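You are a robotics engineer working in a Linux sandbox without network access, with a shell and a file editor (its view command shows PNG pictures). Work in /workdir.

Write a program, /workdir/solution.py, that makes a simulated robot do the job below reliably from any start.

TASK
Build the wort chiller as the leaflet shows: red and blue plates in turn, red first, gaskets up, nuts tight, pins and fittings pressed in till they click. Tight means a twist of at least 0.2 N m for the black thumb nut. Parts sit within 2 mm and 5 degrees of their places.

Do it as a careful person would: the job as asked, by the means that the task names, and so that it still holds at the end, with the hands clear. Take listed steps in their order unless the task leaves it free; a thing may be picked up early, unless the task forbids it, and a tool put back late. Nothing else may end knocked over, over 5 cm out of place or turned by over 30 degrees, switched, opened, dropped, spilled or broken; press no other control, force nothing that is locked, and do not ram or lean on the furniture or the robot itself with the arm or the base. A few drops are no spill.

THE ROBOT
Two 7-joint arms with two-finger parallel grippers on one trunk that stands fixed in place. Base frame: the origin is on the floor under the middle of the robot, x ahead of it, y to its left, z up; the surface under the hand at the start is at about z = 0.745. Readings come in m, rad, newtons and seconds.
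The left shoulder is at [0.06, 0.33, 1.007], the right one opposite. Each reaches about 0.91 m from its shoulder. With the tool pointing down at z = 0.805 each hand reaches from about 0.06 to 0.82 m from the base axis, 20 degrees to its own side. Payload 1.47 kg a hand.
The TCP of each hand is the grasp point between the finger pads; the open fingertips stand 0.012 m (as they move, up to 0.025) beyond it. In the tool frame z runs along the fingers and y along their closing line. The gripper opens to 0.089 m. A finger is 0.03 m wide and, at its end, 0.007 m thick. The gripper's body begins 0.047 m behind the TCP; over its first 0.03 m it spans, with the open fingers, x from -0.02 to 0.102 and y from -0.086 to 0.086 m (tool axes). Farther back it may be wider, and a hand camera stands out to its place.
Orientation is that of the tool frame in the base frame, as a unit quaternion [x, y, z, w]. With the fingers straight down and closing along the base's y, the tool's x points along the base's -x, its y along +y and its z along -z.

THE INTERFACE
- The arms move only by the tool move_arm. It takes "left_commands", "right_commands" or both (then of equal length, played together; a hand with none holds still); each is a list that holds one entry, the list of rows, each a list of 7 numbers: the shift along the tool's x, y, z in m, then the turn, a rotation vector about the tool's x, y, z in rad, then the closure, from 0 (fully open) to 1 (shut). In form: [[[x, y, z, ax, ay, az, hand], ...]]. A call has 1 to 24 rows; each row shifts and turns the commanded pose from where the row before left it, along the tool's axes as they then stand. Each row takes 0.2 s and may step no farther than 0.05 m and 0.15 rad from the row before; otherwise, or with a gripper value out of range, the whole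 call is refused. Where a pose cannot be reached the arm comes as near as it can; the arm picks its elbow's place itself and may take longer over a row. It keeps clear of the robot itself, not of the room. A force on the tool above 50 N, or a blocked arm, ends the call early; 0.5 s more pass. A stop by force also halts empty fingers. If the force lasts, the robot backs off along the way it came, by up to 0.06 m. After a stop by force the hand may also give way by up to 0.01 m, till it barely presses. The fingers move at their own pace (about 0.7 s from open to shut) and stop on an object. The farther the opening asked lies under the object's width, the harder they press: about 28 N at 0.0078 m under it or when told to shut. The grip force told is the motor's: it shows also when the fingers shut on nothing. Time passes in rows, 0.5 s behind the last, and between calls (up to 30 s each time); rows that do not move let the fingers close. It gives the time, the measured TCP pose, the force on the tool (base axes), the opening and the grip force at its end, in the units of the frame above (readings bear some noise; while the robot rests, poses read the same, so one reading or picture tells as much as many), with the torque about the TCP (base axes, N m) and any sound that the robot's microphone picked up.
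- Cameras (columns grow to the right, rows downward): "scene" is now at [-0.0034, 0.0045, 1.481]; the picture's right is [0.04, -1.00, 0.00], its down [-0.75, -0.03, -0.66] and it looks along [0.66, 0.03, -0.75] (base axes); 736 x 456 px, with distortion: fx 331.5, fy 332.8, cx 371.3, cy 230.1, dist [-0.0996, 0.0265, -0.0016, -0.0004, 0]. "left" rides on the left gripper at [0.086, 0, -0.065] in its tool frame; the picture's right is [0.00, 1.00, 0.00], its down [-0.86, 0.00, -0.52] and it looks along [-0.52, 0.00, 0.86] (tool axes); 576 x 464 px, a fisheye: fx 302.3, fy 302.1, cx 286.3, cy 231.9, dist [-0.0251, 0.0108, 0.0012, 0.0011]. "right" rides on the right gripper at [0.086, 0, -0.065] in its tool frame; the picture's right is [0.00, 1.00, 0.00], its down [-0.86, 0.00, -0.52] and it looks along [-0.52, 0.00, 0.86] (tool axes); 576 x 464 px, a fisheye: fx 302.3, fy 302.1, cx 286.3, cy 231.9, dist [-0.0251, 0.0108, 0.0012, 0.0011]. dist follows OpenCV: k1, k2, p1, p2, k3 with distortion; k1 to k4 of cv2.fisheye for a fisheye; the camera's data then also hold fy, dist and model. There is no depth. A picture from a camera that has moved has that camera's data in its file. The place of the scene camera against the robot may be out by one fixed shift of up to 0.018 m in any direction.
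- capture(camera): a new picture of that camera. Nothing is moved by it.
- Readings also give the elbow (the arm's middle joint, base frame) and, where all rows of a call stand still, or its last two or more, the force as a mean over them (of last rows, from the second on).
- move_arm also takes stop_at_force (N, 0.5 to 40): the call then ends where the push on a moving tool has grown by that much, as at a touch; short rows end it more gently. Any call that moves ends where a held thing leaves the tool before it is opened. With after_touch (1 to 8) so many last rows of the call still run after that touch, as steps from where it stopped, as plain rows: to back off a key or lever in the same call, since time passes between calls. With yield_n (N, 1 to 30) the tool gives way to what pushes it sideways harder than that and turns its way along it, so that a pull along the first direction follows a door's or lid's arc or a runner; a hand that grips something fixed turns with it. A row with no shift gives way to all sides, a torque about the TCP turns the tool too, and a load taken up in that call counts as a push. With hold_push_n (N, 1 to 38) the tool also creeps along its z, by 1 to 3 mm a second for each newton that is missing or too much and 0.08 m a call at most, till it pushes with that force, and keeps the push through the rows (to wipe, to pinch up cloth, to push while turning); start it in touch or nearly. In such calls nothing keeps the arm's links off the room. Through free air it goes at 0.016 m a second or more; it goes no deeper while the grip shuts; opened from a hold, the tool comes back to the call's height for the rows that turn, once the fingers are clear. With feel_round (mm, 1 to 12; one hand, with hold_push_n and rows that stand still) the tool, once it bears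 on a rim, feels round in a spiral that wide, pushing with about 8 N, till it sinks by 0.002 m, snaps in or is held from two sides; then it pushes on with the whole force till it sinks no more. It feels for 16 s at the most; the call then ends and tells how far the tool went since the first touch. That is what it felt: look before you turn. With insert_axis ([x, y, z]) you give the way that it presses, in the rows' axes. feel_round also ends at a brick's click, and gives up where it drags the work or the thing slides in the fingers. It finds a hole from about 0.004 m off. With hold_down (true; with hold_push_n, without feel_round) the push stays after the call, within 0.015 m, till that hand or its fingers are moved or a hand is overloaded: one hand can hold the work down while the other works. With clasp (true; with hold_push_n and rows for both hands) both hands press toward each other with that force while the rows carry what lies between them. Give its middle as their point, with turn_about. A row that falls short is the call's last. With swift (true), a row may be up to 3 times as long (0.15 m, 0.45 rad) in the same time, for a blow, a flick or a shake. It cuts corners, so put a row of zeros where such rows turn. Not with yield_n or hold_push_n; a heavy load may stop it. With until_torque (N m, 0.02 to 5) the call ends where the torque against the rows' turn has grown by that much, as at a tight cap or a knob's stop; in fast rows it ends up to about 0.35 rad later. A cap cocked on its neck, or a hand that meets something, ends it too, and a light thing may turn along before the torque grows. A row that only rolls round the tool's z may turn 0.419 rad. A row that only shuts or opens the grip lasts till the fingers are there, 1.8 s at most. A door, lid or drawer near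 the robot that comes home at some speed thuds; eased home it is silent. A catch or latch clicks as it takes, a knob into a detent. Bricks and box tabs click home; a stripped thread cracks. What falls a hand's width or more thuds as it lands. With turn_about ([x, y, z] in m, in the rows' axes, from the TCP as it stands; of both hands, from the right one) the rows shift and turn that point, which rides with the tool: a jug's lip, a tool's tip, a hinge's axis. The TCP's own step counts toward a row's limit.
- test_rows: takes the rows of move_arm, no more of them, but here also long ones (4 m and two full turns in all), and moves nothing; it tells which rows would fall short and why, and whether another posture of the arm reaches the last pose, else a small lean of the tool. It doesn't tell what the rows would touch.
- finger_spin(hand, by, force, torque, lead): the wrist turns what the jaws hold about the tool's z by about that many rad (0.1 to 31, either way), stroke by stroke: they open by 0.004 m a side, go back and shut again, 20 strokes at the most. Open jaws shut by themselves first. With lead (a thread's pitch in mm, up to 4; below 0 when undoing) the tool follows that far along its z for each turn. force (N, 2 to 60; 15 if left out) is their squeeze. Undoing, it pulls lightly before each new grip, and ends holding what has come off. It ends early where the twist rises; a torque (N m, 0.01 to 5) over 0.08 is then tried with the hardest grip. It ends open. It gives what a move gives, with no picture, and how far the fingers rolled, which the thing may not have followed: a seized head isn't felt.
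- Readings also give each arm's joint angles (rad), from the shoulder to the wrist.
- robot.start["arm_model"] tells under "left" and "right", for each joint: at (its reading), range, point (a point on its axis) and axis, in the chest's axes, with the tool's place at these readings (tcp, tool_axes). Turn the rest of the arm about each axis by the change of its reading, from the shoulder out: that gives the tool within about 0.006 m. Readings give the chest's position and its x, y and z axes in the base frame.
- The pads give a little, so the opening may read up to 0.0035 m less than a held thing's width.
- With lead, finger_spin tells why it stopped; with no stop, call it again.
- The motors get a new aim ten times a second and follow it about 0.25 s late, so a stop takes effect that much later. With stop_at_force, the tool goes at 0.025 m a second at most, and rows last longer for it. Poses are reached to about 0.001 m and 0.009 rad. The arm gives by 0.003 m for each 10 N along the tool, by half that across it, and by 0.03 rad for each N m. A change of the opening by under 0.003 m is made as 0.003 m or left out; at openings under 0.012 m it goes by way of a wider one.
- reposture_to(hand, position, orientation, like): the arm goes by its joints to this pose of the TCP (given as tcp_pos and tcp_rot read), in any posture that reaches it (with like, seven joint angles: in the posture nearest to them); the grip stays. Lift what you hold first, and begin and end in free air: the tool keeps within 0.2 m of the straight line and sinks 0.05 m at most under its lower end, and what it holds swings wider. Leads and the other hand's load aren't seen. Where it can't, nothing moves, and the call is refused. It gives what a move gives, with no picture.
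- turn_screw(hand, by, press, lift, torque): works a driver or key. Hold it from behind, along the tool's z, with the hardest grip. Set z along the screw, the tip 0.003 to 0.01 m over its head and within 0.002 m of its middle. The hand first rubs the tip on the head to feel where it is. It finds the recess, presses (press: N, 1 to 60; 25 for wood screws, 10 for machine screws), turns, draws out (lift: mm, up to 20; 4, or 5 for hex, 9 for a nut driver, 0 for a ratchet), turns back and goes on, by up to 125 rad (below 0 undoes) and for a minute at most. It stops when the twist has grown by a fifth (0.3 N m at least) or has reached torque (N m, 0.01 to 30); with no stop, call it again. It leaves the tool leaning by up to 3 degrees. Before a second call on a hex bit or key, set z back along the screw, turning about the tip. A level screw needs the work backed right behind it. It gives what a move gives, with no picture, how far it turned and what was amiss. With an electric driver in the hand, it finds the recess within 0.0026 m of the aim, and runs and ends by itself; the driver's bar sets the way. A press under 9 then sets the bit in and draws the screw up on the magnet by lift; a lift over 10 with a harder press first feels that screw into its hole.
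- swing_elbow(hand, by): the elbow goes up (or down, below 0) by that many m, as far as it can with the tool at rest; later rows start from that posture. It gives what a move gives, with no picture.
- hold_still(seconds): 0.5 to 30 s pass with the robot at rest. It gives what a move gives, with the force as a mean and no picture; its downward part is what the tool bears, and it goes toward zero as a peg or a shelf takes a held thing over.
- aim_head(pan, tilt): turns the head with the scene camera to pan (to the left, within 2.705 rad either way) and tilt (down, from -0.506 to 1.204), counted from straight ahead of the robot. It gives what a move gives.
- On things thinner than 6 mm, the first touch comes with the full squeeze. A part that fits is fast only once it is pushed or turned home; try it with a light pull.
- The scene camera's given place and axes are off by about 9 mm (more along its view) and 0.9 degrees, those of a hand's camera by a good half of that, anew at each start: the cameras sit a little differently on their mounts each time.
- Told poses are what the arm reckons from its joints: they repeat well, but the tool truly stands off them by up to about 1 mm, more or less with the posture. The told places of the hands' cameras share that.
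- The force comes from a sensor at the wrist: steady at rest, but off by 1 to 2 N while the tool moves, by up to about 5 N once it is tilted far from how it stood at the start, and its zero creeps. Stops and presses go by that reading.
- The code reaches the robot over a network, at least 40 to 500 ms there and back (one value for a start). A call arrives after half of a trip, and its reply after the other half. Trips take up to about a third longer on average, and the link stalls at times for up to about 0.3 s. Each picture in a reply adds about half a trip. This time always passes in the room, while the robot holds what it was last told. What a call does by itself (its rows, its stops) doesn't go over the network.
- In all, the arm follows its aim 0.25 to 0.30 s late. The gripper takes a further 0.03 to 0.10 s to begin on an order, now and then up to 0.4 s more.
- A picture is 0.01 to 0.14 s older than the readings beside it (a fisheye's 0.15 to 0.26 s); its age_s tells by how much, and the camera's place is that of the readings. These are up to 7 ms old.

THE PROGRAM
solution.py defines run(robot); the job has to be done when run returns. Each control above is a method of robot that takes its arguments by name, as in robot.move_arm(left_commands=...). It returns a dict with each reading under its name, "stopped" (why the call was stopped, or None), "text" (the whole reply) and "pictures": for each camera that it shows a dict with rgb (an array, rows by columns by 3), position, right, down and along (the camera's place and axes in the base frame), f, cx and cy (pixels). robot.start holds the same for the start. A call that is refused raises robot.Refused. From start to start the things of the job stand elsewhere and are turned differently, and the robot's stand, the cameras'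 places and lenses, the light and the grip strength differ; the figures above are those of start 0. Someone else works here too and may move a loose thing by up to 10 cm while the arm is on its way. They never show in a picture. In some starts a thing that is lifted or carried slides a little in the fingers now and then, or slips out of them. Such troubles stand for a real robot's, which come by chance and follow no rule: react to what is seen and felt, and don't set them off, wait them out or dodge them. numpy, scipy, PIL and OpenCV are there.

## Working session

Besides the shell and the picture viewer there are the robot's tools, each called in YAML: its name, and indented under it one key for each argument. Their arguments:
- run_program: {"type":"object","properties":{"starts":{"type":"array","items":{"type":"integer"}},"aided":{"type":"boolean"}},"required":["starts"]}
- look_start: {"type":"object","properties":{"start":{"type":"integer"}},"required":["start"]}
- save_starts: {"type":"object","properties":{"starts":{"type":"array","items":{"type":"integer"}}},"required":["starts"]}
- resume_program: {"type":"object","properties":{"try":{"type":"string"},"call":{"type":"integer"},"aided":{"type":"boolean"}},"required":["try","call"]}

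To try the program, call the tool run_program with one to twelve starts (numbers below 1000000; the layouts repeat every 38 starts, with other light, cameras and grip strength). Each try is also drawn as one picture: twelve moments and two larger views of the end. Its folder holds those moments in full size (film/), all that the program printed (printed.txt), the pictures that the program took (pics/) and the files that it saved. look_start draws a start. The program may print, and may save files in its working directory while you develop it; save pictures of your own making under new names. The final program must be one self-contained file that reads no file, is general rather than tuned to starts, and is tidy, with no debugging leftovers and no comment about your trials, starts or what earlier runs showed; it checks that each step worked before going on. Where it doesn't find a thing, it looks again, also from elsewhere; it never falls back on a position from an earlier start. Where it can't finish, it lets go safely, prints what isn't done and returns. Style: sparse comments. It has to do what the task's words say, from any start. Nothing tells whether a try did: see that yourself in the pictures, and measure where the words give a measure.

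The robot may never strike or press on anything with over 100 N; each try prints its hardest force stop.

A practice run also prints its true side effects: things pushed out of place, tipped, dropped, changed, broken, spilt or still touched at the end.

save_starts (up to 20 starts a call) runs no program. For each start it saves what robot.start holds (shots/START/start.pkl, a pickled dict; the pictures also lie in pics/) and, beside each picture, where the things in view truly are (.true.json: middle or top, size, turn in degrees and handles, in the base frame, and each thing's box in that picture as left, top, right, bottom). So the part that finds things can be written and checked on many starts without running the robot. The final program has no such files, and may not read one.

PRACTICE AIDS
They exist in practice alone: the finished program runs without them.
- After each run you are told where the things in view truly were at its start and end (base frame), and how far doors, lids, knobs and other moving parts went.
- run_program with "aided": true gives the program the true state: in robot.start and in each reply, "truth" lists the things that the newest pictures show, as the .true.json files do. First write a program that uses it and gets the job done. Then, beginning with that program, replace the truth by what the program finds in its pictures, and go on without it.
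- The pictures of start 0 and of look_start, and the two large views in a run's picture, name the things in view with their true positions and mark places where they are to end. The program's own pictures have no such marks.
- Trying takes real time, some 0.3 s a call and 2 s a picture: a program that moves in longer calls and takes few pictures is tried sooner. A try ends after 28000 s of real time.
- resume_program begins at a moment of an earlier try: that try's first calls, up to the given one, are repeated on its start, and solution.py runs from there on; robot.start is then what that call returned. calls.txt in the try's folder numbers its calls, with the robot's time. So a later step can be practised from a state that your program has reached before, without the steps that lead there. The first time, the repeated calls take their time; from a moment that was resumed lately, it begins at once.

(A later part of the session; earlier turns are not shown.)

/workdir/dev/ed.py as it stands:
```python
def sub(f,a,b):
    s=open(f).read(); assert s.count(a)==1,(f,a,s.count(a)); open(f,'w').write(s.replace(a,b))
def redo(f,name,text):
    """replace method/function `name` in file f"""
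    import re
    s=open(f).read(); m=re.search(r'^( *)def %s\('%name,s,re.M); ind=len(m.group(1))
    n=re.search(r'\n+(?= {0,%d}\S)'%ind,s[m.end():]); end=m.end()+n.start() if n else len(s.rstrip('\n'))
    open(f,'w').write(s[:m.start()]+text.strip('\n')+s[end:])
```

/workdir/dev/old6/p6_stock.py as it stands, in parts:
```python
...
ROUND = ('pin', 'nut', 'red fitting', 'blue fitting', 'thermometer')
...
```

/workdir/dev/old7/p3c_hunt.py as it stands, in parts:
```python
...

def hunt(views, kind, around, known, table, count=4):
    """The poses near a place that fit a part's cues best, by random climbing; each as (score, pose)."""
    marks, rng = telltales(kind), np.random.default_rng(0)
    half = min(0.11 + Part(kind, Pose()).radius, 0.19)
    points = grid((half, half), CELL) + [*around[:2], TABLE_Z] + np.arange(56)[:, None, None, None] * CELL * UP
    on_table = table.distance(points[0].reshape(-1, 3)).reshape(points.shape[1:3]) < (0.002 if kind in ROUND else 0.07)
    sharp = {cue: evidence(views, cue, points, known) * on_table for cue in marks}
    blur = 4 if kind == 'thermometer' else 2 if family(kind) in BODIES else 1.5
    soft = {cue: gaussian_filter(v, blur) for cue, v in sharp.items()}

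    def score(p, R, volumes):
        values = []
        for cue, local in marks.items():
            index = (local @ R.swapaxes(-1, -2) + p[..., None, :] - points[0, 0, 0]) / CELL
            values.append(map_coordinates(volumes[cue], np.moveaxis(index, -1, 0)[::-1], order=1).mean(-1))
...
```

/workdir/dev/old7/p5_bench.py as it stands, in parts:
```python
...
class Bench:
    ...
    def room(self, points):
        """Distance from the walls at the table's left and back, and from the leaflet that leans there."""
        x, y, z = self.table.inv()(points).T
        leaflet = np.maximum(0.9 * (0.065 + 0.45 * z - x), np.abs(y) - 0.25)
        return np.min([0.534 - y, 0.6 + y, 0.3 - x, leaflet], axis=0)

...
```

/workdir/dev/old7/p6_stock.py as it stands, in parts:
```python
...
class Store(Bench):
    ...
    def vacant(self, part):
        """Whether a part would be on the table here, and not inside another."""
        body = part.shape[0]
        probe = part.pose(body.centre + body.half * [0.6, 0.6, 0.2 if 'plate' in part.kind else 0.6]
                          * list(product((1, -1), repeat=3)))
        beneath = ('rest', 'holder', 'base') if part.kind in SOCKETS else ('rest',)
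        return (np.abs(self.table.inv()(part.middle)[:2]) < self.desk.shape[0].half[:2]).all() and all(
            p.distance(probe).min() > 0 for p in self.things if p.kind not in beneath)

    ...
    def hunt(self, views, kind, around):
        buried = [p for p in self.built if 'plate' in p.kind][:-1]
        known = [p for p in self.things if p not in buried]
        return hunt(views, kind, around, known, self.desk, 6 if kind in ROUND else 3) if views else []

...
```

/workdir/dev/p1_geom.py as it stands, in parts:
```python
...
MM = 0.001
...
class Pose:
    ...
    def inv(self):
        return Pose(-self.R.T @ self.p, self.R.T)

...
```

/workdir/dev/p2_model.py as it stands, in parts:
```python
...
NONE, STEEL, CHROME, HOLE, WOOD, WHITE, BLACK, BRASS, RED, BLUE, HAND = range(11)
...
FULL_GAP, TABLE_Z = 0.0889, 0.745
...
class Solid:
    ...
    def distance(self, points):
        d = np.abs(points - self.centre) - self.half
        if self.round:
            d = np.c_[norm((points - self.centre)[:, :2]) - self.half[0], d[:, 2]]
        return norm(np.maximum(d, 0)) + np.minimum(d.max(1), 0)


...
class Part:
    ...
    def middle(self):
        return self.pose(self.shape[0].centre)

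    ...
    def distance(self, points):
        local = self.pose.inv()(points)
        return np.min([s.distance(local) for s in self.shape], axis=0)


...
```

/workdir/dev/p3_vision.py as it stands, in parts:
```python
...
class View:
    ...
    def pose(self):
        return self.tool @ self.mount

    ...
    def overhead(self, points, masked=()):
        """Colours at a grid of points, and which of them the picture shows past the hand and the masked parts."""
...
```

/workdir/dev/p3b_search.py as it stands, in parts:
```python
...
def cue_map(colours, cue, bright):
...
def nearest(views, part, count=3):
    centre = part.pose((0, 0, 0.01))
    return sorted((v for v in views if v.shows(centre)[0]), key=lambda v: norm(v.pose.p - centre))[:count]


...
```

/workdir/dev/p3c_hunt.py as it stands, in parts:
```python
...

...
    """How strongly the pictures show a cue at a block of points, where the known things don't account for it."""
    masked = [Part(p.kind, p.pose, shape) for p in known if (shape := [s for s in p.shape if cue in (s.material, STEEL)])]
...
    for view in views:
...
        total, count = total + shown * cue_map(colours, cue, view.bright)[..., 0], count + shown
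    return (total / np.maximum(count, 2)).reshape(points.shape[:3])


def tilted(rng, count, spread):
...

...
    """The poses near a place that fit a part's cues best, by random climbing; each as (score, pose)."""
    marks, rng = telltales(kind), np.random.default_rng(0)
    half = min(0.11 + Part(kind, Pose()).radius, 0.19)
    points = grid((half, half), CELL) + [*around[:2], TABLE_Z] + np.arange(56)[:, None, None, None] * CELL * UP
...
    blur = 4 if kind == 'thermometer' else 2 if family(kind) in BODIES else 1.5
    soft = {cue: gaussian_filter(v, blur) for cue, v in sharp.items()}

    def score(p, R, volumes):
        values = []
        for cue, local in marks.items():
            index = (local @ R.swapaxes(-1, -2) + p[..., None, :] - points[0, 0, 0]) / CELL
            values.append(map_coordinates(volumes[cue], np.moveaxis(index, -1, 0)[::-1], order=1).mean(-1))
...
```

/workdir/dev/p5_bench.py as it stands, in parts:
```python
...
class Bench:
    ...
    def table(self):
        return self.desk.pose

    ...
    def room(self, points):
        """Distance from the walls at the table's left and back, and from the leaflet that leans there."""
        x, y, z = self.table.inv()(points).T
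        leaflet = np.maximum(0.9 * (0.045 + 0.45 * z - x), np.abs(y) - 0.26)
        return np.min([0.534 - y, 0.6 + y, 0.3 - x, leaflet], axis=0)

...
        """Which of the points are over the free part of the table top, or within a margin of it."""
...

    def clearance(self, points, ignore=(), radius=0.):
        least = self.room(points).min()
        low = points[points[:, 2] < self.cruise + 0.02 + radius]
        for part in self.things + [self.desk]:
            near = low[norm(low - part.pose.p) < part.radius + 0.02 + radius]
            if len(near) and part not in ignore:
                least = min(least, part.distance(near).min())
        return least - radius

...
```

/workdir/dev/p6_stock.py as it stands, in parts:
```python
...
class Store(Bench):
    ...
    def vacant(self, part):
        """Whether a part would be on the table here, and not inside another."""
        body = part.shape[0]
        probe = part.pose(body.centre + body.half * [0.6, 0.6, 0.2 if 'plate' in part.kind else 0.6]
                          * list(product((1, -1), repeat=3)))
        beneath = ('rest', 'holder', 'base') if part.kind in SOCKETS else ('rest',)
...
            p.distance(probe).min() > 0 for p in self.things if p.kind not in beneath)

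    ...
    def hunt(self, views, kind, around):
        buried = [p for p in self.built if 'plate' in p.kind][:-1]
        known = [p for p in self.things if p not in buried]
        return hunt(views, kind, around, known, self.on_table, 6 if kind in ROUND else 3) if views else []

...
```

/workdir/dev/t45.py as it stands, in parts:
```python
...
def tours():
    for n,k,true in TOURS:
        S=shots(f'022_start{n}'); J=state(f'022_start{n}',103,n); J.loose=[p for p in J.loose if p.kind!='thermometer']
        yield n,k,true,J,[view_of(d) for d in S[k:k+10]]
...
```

View /workdir/pics/m.png

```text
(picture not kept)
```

```bash
cd /workdir/dev; cat > /tmp/e.py <<'E'
from ed import *
sub('p5_bench.py',"np.maximum(0.9 * (0.065 + 0.45 * z - x), np.abs(y) - 0.25)","np.maximum(0.9 * (0.045 + 0.45 * z - x), np.abs(y) - 0.26)")
f='p3c_hunt.py'
redo(f,'evidence','''
def evidence(views, cue, points, known, bare):
    """How strongly the pictures show a cue at a block of points, where the known things don't account for it."""
    masked = [Part(p.kind, p.pose, shape) for p in known if (shape := [s for s in p.shape if cue in (s.material, STEEL)])]
    total, count, rows = 0, 0, points.reshape(-1, *points.shape[2:])
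    for view in views:
        colours, shown = view.overhead(rows, masked)
        if cue == STEEL:  # steel only stands out against the bare table
            rays = rows.reshape(-1, 3) - view.pose.p
            shown *= bare(view.pose.p + rays * (TABLE_Z - view.pose.p[2]) / np.minimum(rays[:, 2:], -MM), -0.012).reshape(shown.shape)
        total, count = total + shown * cue_map(colours, cue, view.bright)[..., 0], count + shown
    return (total / np.maximum(count, 2)).reshape(points.shape[:3])
''')
sub(f,"def hunt(views, kind, around, known, table, count=4):","def hunt(views, kind, around, known, bare, count=4):")
sub(f,"""    on_table = table.distance(points[0].reshape(-1, 3)).reshape(points.shape[1:3]) < (0.002 if kind in ROUND else 0.07)
    sharp = {cue: evidence(views, cue, points, known) * on_table for cue in marks}""","""    on_table = bare(points[0].reshape(-1, 3), 0.002 if kind in ROUND else 0.07).reshape(points.shape[1:3])
    sharp = {cue: evidence(views, cue, points, known, bare) * on_table for cue in marks}""")
sub('p6_stock.py',"hunt(views, kind, around, known, self.desk, 6","hunt(views, kind, around, known, self.on_table, 6")
sub('p5_bench.py',"    def clearance(self","""    def on_table(self, points, margin):
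        \"\"\"Which of the points are over the free part of the table top, or within a margin of it.\"\"\"
        x, y, _ = np.abs(self.table.inv()(points).T) - self.desk.shape[0].half[:, None]
        return (np.maximum(x, y) < margin) & (self.room(points) > -0.012 - margin)

    def clearance(self""")
sub('p6_stock.py',"""        return (np.abs(self.table.inv()(part.middle)[:2]) < self.desk.shape[0].half[:2]).all() and all(
            p.distance(probe).min() > 0 for p in self.things if p.kind not in beneath)""","""        return self.on_table(part.middle[None], 0)[0] and all(
            p.distance(probe).min() > 0 for p in self.things if p.kind not in beneath)""")
E
PYTHONPATH=. python /tmp/e.py; (python t12.py > /tmp/t12b.txt 2>&1 &); cat > t47.py <<'E'
from t45 import *
for n,k,true,J,V in tours():
    t0=time.time(); places=[J.table((x, y, 0)) for x in (-0.2, 0) for y in (-0.42, -0.21, 0, 0.21, 0.42)]; kind='thermometer'
    tr=[f for place in places for f in J.hunt(nearest(V, Part(kind, Pose(place)), 4), kind, place)[:2]]
    print(n,k,true,' '.join('%.2f%s'%(s,Part(kind,p).middle.round(2)) for s,p in sorted(tr,key=lambda f:-f[0])[:6]),'%.0fs'%(time.time()-t0),flush=True)
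E
python t47.py; diff /tmp/t12.txt /tmp/t12b.txt | sed 's/ [0-9]*\/[0-9]*s//' | grep '^[<>]' | sort -k2,2n -s | uniq -f1 -u
```

```text
22 98 (0.6023, 0.1494) 0.44[0.61 0.15 0.74] 0.43[0.61 0.15 0.76] 0.41[0.65 0.3  0.74] 0.40[0.63 0.11 0.81] 0.40[0.6  0.14 0.75] 0.38[0.66 0.3  0.75] 8s
22 116 None 0.45[0.81 0.06 0.76] 0.41[0.81 0.04 0.75] 0.35[0.64 0.3  0.74] 0.34[ 0.71 -0.28  0.74] 0.33[ 0.71 -0.28  0.74] 0.33[0.66 0.3  0.75] 14s
23 344 (0.725, -0.365) 0.66[ 0.73 -0.36  0.74] 0.66[ 0.73 -0.36  0.74] 0.62[ 0.72 -0.36  0.76] 0.58[ 0.73 -0.36  0.76] 0.39[0.56 0.16 0.74] 0.36[ 0.6  -0.09  0.74] 8s
24 64 (0.6808, 0.0794) 0.59[0.67 0.09 0.74] 0.52[0.68 0.09 0.74] 0.48[ 0.89 -0.26  0.76] 0.47[0.68 0.09 0.76] 0.46[ 0.89 -0.26  0.75] 0.42[0.68 0.09 0.74] 11s
24 81 (0.5759, -0.1181) 0.58[ 0.57 -0.12  0.75] 0.53[ 0.58 -0.12  0.75] 0.52[ 0.58 -0.12  0.77] 0.51[ 0.58 -0.11  0.76] 0.50[ 0.88 -0.27  0.74] 0.47[ 0.88 -0.27  0.76] 14s
24 119 None 0.56[ 0.82 -0.02  0.74] 0.50[ 0.89 -0.27  0.74] 0.48[ 0.81 -0.03  0.76] 0.47[ 0.88 -0.27  0.76] 0.34[ 0.68 -0.28  0.74] 0.33[ 0.74 -0.28  0.88] 18s
26 388 None 0.59[0.58 0.16 0.74] 0.53[0.58 0.17 0.76] 0.48[0.58 0.14 0.74] 0.47[0.91 0.28 0.74] 0.43[0.92 0.29 0.75] 0.40[0.59 0.14 0.76] 9s
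< 10 TL6
< 11 plR30/2x44z-6
< 12 
< 13 
< 14 TR2
< 15 TR4
< 16 
< 17 
< 18 TR9
< 19 
< 20 
< 21 plL8/2*x0z-2 coR22/0
< 22 
< 23 
< 24 
< 25 TR2
< 26 
< 27 plL8/2*x0z-2 TR2
< 28 
< 29 
< 30 TR4
< 31 
< 32 
< 33 TL9
< 34 TR2 TL4
< 35 
< 36 TR9
< 37 plL30/2x0z-6
```

```bash
cd /workdir/dev; ls; wc -l p[0-9]*.py; echo; cat /tmp/t12b.txt | tail -60; ps aux | grep python | head
```

```text
S4.pkl
ba.py
build.sh
cal14.pkl
calib_test.py
drops.py
dry.py
dv.py
e1.py
e2.py
ed.py
exp1.py
exp2.py
exp3.py
fake.py
fit38.pkl
found20.pkl
lg.sh
lib0.py
lib1.py
mont.py
mount0.pkl
old6
old7
p1_geom.py
p2_model.py
p3_vision.py
p3b_search.py
p3c_hunt.py
p4_motion.py
p5_bench.py
p6_stock.py
p7_hands.py
p8_job.py
p9_run.py
sh.py
sv.py
t1.py
t10.py
t11.py
t12.py
t13.py
t14.py
t15.py
t16.py
t17.py
t18.py
t19.py
t2.py
t20.py
t21.py
t22.py
t23.py
t24.py
t25.py
t26.py
t27.py
t28.py
t29.py
t3.py
t30.py
t31.py
t32.py
t33.py
t34.py
t35.py
t36.py
t37.py
t38.py
t39.py
t4.py
t40.py
t41.py
t42.py
t43.py
t44.py
t45.py
t46.py
t47.py
t5.py
t6.py
t7.py
t8.py
t9.py
x0.py
x10.py
x4.py
x5.py
x6.py
x7.py
x8.py
x9.py
y0.py
y1.py
y2.py
y3.py
y4.py
y5.py
y6.py
y7.py
y8.py
z_12.py
z_skip.py
   83 p1_geom.py
  195 p2_model.py
  243 p3_vision.py
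   99 p3b_search.py
  119 p3c_hunt.py
  177 p4_motion.py
  128 p5_bench.py
  179 p6_stock.py
  310 p7_hands.py
  330 p8_job.py
   12 p9_run.py
 1875 total

0 TR6 2/11s
1  1/7s
2  1/7s
3 TL9 2/8s
4 plL8/2*x0z-2 1/8s
5  3/9s
6  2/9s
7  1/6s
8  2/8s
9  2/10s
10 TL6 2/9s
11 plR30/2x44z-6 1/8s
12  2/9s
13  1/6s
14 TR2 2/10s
15 TR4 2/11s
16  2/9s
17  3/10s
18 TR9 3/15s
19  1/6s
20  3/11s
21 plL8/2*x0z-2 coR22/0 2/9s
22  1/6s
23  3/11s
24  3/9s
agent     9863  0.0  0.0   4320  2652 ?        S    17:57   0:00 grep python
```

```bash
cd /workdir/dev; cat build.sh; cat y0.py y2.py y3.py; cat lg.sh; cat dry.py
```

```text
#!/bin/bash
# build.sh [extra files]: solution.py = p*_*.py (+ extras)
cd /workdir/dev
python - "$@" <<'PY'
import glob,sys
fs=sorted(glob.glob('p[0-9]*.py'))+sys.argv[1:]
open('/workdir/solution.py','w').write('\n\n\n'.join(open(f).read().strip('\n') for f in fs)+'\n')
PY
python -m py_compile /workdir/solution.py && wc -l /workdir/solution.py
import pickle, time, traceback
np.set_printoptions(precision=4, suppress=True, linewidth=200)
SHOTS=[]
import builtins
def log(*a,**k):
    with open('log.txt','a') as f: builtins.print(*a,file=f)
_view=Arm.view
def _v(s,reply):
    v=_view(s,reply); d=dict(v.data); d.pop('rgb')
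    d.update(png=cv2.imencode('.png',v.data['rgb'])[1],tcp=v.tool.p,gap=v.gap,side=s.side,n=getattr(s.robot,'n',0),mount=(s.mount.p,s.mount.R),truth=reply.get('truth'),name=STAGE[0])
    v.shot=len(SHOTS); SHOTS.append(d)
    with open('shots.pkl','ab') as f: pickle.dump(d,f)
    return v
Arm.view=_v
STAGE=['']; T0=time.time(); CAP=100
class Overtime(Exception): pass
class Log:
    def __init__(s,r): s.r=r; s.start=r.start; s.Refused=r.Refused; s.n=0; s.t=0
    def __getattr__(s,name):
        def f(**k):
            t0=time.time()
            if t0-T0>CAP*60: raise Overtime()
            try: r=getattr(s.r,name)(**k)
            except s.Refused as e: log('   REFUSED',name,e); raise
            s.n+=1; s.t=r.get('time_s',s.t); open('times.txt','a').write('%d %s real %.1f sim %.1f %s\n'%(s.n,name,time.time()-t0,s.t,STAGE[0]))
            extra=[l for l in r['text'].split('\n') if l.strip() and not l.startswith(('left_','right_','time_s','chest','head pan')) and 'joints allow' not in l and not l.startswith('stops so far')]
            if name!='capture' and (extra or r.get('stopped')): log('   #%d'%s.n,name,'>>',' | '.join(extra).replace('the force on the tool changed by as much as was asked; the commanded pose now lies on the row\'s line, as far along as the tool got','FORCE')[:300])
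            return r
        return f
_fit=fit
def fit(views, parts, others, sigma, reaches=(7, 4, 2.5), frame=None):
    a=parts[0].pose; g=_fit(views,parts,others,sigma,reaches,frame); b=parts[0].pose
    if not QUIET[0]: log('   fit %s%s v%s q%.2f p%s d%s dyaw%.1f tilt%.1f'%(parts[0].kind,'+'*(len(parts)>1),[getattr(v,'shot',-1) for v in views],g,b.p,((b.p-a.p)*1e3).round(1),np.degrees(wrap(b.yaw-a.yaw)),np.degrees(b.tilt)))
    return g
QUIET=[False]
def spy(cls,name,after):
    old=getattr(cls,name)
    def f(s,*a,**k):
        r=old(s,*a,**k)
        try: after(s,r,*a,**k)
        except Exception as e: log('   spy error',name,repr(e))
        return r
    setattr(cls,name,f)
def before(cls,name,pre):
    old=getattr(cls,name)
    def f(s,*a,**k):
        try: pre(s,*a,**k)
        except Exception as e: log('   spy error',name,repr(e))
        return old(s,*a,**k)
    setattr(cls,name,f)
def quiet(cls,name):
    old=getattr(cls,name)
    def f(s,*a,**k):
        q=QUIET[0]; QUIET[0]=True
        try: return old(s,*a,**k)
        finally: QUIET[0]=q
    setattr(cls,name,f)
for _n in ('sweep','recheck','search'): quiet(Store,_n)
_pin_down=pin_down
def pin_down(views,starts,known):
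    r=_pin_down(views,starts,known); log('     cand %s sup %.0f q%.2f mid %s tilt %.0f'%(r[2].kind,r[0],r[1],r[2].middle.round(3),np.degrees(r[2].pose.tilt))); return r
before(Store,'search',lambda s,around,seat=None: log('   search',np.round(around,3),s.lacking(),'shot',len(SHOTS),'call',s.robot.n))
before(Store,'sweep_again',lambda s,t: log('   sweep_again',t,s.lacking(),'shot',len(SHOTS),'call',s.robot.n))
spy(Store,'enter',lambda s,r,p: log('   enter',p.kind,p.pose.p,'yaw',round(np.degrees(p.pose.yaw)),'tilt',round(np.degrees(p.pose.tilt)),'stray'*p.stray) if STAGE[0]!='0 finding the parts' or p.stray else 0)
spy(Store,'confirm',lambda s,r,v,p: r or log('   LOST',p.kind,p.pose.p,[x.shot for x in v]))
def _style(h): return 'lean %.0f cant %.0f p%s'%(np.degrees(np.arctan2(np.hypot(h.R[0,2],h.R[1,2]),-h.R[2,2])),np.degrees(np.arcsin(h.R[2,1])),(h.p*1e3).round(0))
before(Hands,'pick',lambda s,arm,part,hold,seat=None: log('   pick',arm.side,part.kind,part.pose.p,_style(hold),'seat' if seat else 'SHIFT'))
spy(Hands,'plan',lambda s,r,*a: r or log('   no plan'))
spy(Hands,'shift',lambda s,r,p: log('   shift',p.kind,r))
spy(Hands,'drag',lambda s,r,p: log('   drag',p.kind,r))
spy(Hands,'set_down',lambda s,r,a: log('   set down at',r))
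spy(Arm,'lower',lambda s,r,d,f,**k: log('   lower %g: left %s F%s gap %.1f'%(f,'%.1f'%((s.load.pose.p[2]-JOB[0].base.pose.p[2]-SEAT[0])*1e3) if s.load else s.pose.p,s.force,s.gap*1e3)))
before(Arm,'read',lambda s,reply,aim=None: setattr(s,'twist',float(np.array(reply[s.side+'_moment'])[2])))
spy(Arm,'roll',lambda s,r,by,gap,*a,**k: log('   roll %.2f: q7 %.2f p%s F%s tw %.2f gap %.1f'%(by,s.q[6],s.pose.p,s.force,s.twist,s.gap*1e3)) if gap==0 else 0)
spy(Hands,'take',lambda s,r,arm,*a: log('   take',r,'gap %.1f F%s'%(arm.gap*1e3,arm.force)))
before(Hands,'fetch',lambda s,kind,seat: SEAT.__setitem__(0,seat.p[2]))
def traced(cls,name,show):
    old=getattr(cls,name)
    def f(s,*a,**k):
        arm=s if isinstance(s,Arm) else a[0]; out=[]; rd=arm.read
        def read(*x,**y):
            r=rd(*x,**y); out.append(show(arm,*a)); return r
        arm.read=read
        try: return old(s,*a,**k)
        finally: del arm.read; log('   %s:'%name,' '.join(out))
    setattr(cls,name,f)
traced(Arm,'press',lambda a,*x: '%.1f(%.0f,%.0f,%.1f)%s'%((a.pose.p[2]-.745)*1e3,*a.force,'*'*a.clicked))
spy(Job,'tighten',lambda s,r,c: log('   tightened',c,r,'t %.0f'%s.robot.t))
quiet(Job,'measure_load')
spy(Job,'measure_load',lambda s,r,a,v: log('   load: slide',((a.first_hold.inv()@a.hold).p*1e3).round(1),'tilt %.1f'%np.degrees((a.first_hold.inv()@a.hold).tilt)))
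before(Job,'release',lambda s,arm,seat,rise: log('   release: off %s F%s'%(((arm.load.pose.p-s.base.pose(seat.p))*1e3).round(1),arm.force)))
def _trouble(s,t): log('   TROUBLE',repr(t),'at',s.active and s.active.pose.p,'call',s.robot.n); print(STAGE[0],'|',t)
before(Job,'recover',_trouble)
JOB=[None]; SEAT=[0]
def save(job,k):
    d=dict(k=k,desk=job.desk,loose=job.loose,built=job.built,fixed=job.fixed,active=job.active and job.active.side,arms={a.side:(a.mount,a.closure,a.load,a.hold,a.width,a.seat) for a in job.arms})
    class P(pickle.Pickler):
        def persistent_id(s,o):
            if isinstance(o,Pose): return ('pose',pickle.dumps((o.p,o.R)))
            if isinstance(o,Part): return ('part',pickle.dumps((o.kind,o.pose.p,o.pose.R,o.level,o.stray)))
    with open('state_%d.pkl'%k,'wb') as f: P(f).dump(d)
def load(job,path):
    class U(pickle.Unpickler):
        def persistent_load(s,i):
            a=pickle.loads(i[1])
            if i[0]=='pose': return Pose(*a)
            p=Part(a[0],Pose(*a[1:3])); p.level,p.stray=a[3:]; return p
    d=U(open(path,'rb')).load()
    job.desk,job.loose,job.built,job.fixed=d['desk'],d['loose'],d['built'],d['fixed']; job.arms=[a for a in job.arms if a.side in d['arms']]
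    for a in job.arms: a.mount,a.closure,a.load,a.hold,a.width,a.seat=d['arms'][a.side]
    job.active=next((a for a in job.arms if a.side==d['active']),None)
    return d['k']
LAST=22
SKIP=()
def run(robot):
    robot=Log(robot); job=JOB[0]=Job(robot); steps=list(job.steps())
    for k in range(LAST):
        name,step=steps[k]; STAGE[0]='%d %s'%(k,name); log('==',STAGE[0],'call',robot.n,'t %.0f'%robot.t)
        if k in SKIP: continue
        try: job.attempt(step)
        except Exception as e: log(traceback.format_exc()); print(STAGE[0],'STOP',repr(e)); break
        save(job,k+1)
    else: print('ALL DONE t %.0f'%robot.t)
    job.withdraw(job.loaded or job.active or job.arms[0])
#!/bin/bash
# lg.sh RUN 'from' 'to' : compact log
sed -n "/$2/,/${3:-ZZZZ}/p" /workdir/runs/$1/log.txt | grep -v "fit \|cand \|REFUSED\|no plan" | sed 's/ (the readings.*//; s/; the commanded.*//; s/stopped in row/stop/; s/ (left hand)//; s/ (right hand)//; s/move_arm >> //; s/  */ /g' | cut -c1-150
# dry run of solution.py: perfect kinematic robot, fits stubbed
import sys, os
n=int(sys.argv[1])
import t12, fake
from t12 import *
r0,J0=layout(n)
os.makedirs('/tmp/dry',exist_ok=True); os.chdir('/tmp/dry'); os.system('rm -f /tmp/dry/*')
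G={'__name__':'solution'}; exec(compile(open('/workdir/solution.py').read(),'solution.py','exec'),G)
P=lambda p: G['Pose'](p.p,p.R)
def survey(s):
    s.desk=G["Part"]("table",P(J0.table)); s.arms=[a for a in s.arms if a.side in [b.side for b in J0.arms]]
    for p in J0.things:
        if p.kind!='rest': s.enter(G['Part'](p.kind,P(p.pose)))
    for a in s.arms: s.park(a)
G['Store'].survey=survey; G['_fit']=lambda *a: 1.
if 'LAST' in G: G['LAST']=int(sys.argv[2]) if len(sys.argv)>2 else G['LAST']
TAKE=[]
G['before'](G['Hands'],'take',lambda s,arm,part,hold: TAKE.__setitem__(slice(None),[part]))
class R(Fake):
    turned=0
    def move_arm(s,**k):
        side='left' if 'left_commands' in k else 'right'; job=G['JOB'][0]; arm=next(a for a in job.arms if a.side==side); rows=k[side+'_commands'][0]; stop=None; text=''
        assert 1<=len(rows)<=24
        for r in rows: assert norm(np.array(r[:3]))<=.05 and (norm(np.array(r[3:6]))<=.15 or (not any(r[:5]) and abs(r[5])<=.419)) and 0<=r[6]<=1,r
        if arm.load and k.get('stop_at_force'):
            left=arm.load.pose.p[2]-job.base.pose.p[2]-G['SEAT'][0]; d=sum(np.array(r[:3]) for r in rows)
            if -(arm.pose.R@d)[2]>left>-.001 and norm((arm.load.pose.p-job.base.pose.p)[:2])<.1: k[side+'_commands']=[[[*(d*left/norm(d)),0,0,0,rows[0][6]]]]; stop='force'; text='heard: snap'
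        if k.get('until_torque'):
            s.turned+=1
            if s.turned%3==0 or s.turned>12: stop='torque'; k[side+'_commands']=[rows[:2]]
        r=Fake.move_arm(s,**k)
        if rows[-1][6]==1:
            tip=Pose(r[side+'_tcp_pos'],Rotation.from_quat(r[side+'_tcp_rot']).as_matrix())((0,0,.018)); near=arm.load or min((p for p in job.loose+job.built+TAKE if p.kind.split()[-1] in G['GRIPS']),key=lambda p:norm(p.pose((0,0,G['grip_of'](p)[2]))-tip))
            if arm.load or norm(near.pose.p-tip)<.05: s.state[side+'_finger_gap']=r[side+'_finger_gap']=G['grip_of'](near)[0]
        r[side+'_moment']=[0,0,.7*(len(rows)==3 and rows[0][5]==.15)]; r['stopped']=stop; r['text']=text; return r
r=R(n); t0=time.time(); G['run'](r); print('moves',len(r.log),'short',[l for l in r.log if l[0]=='SHORT'][:5],'%.0fs'%(time.time()-t0))
```

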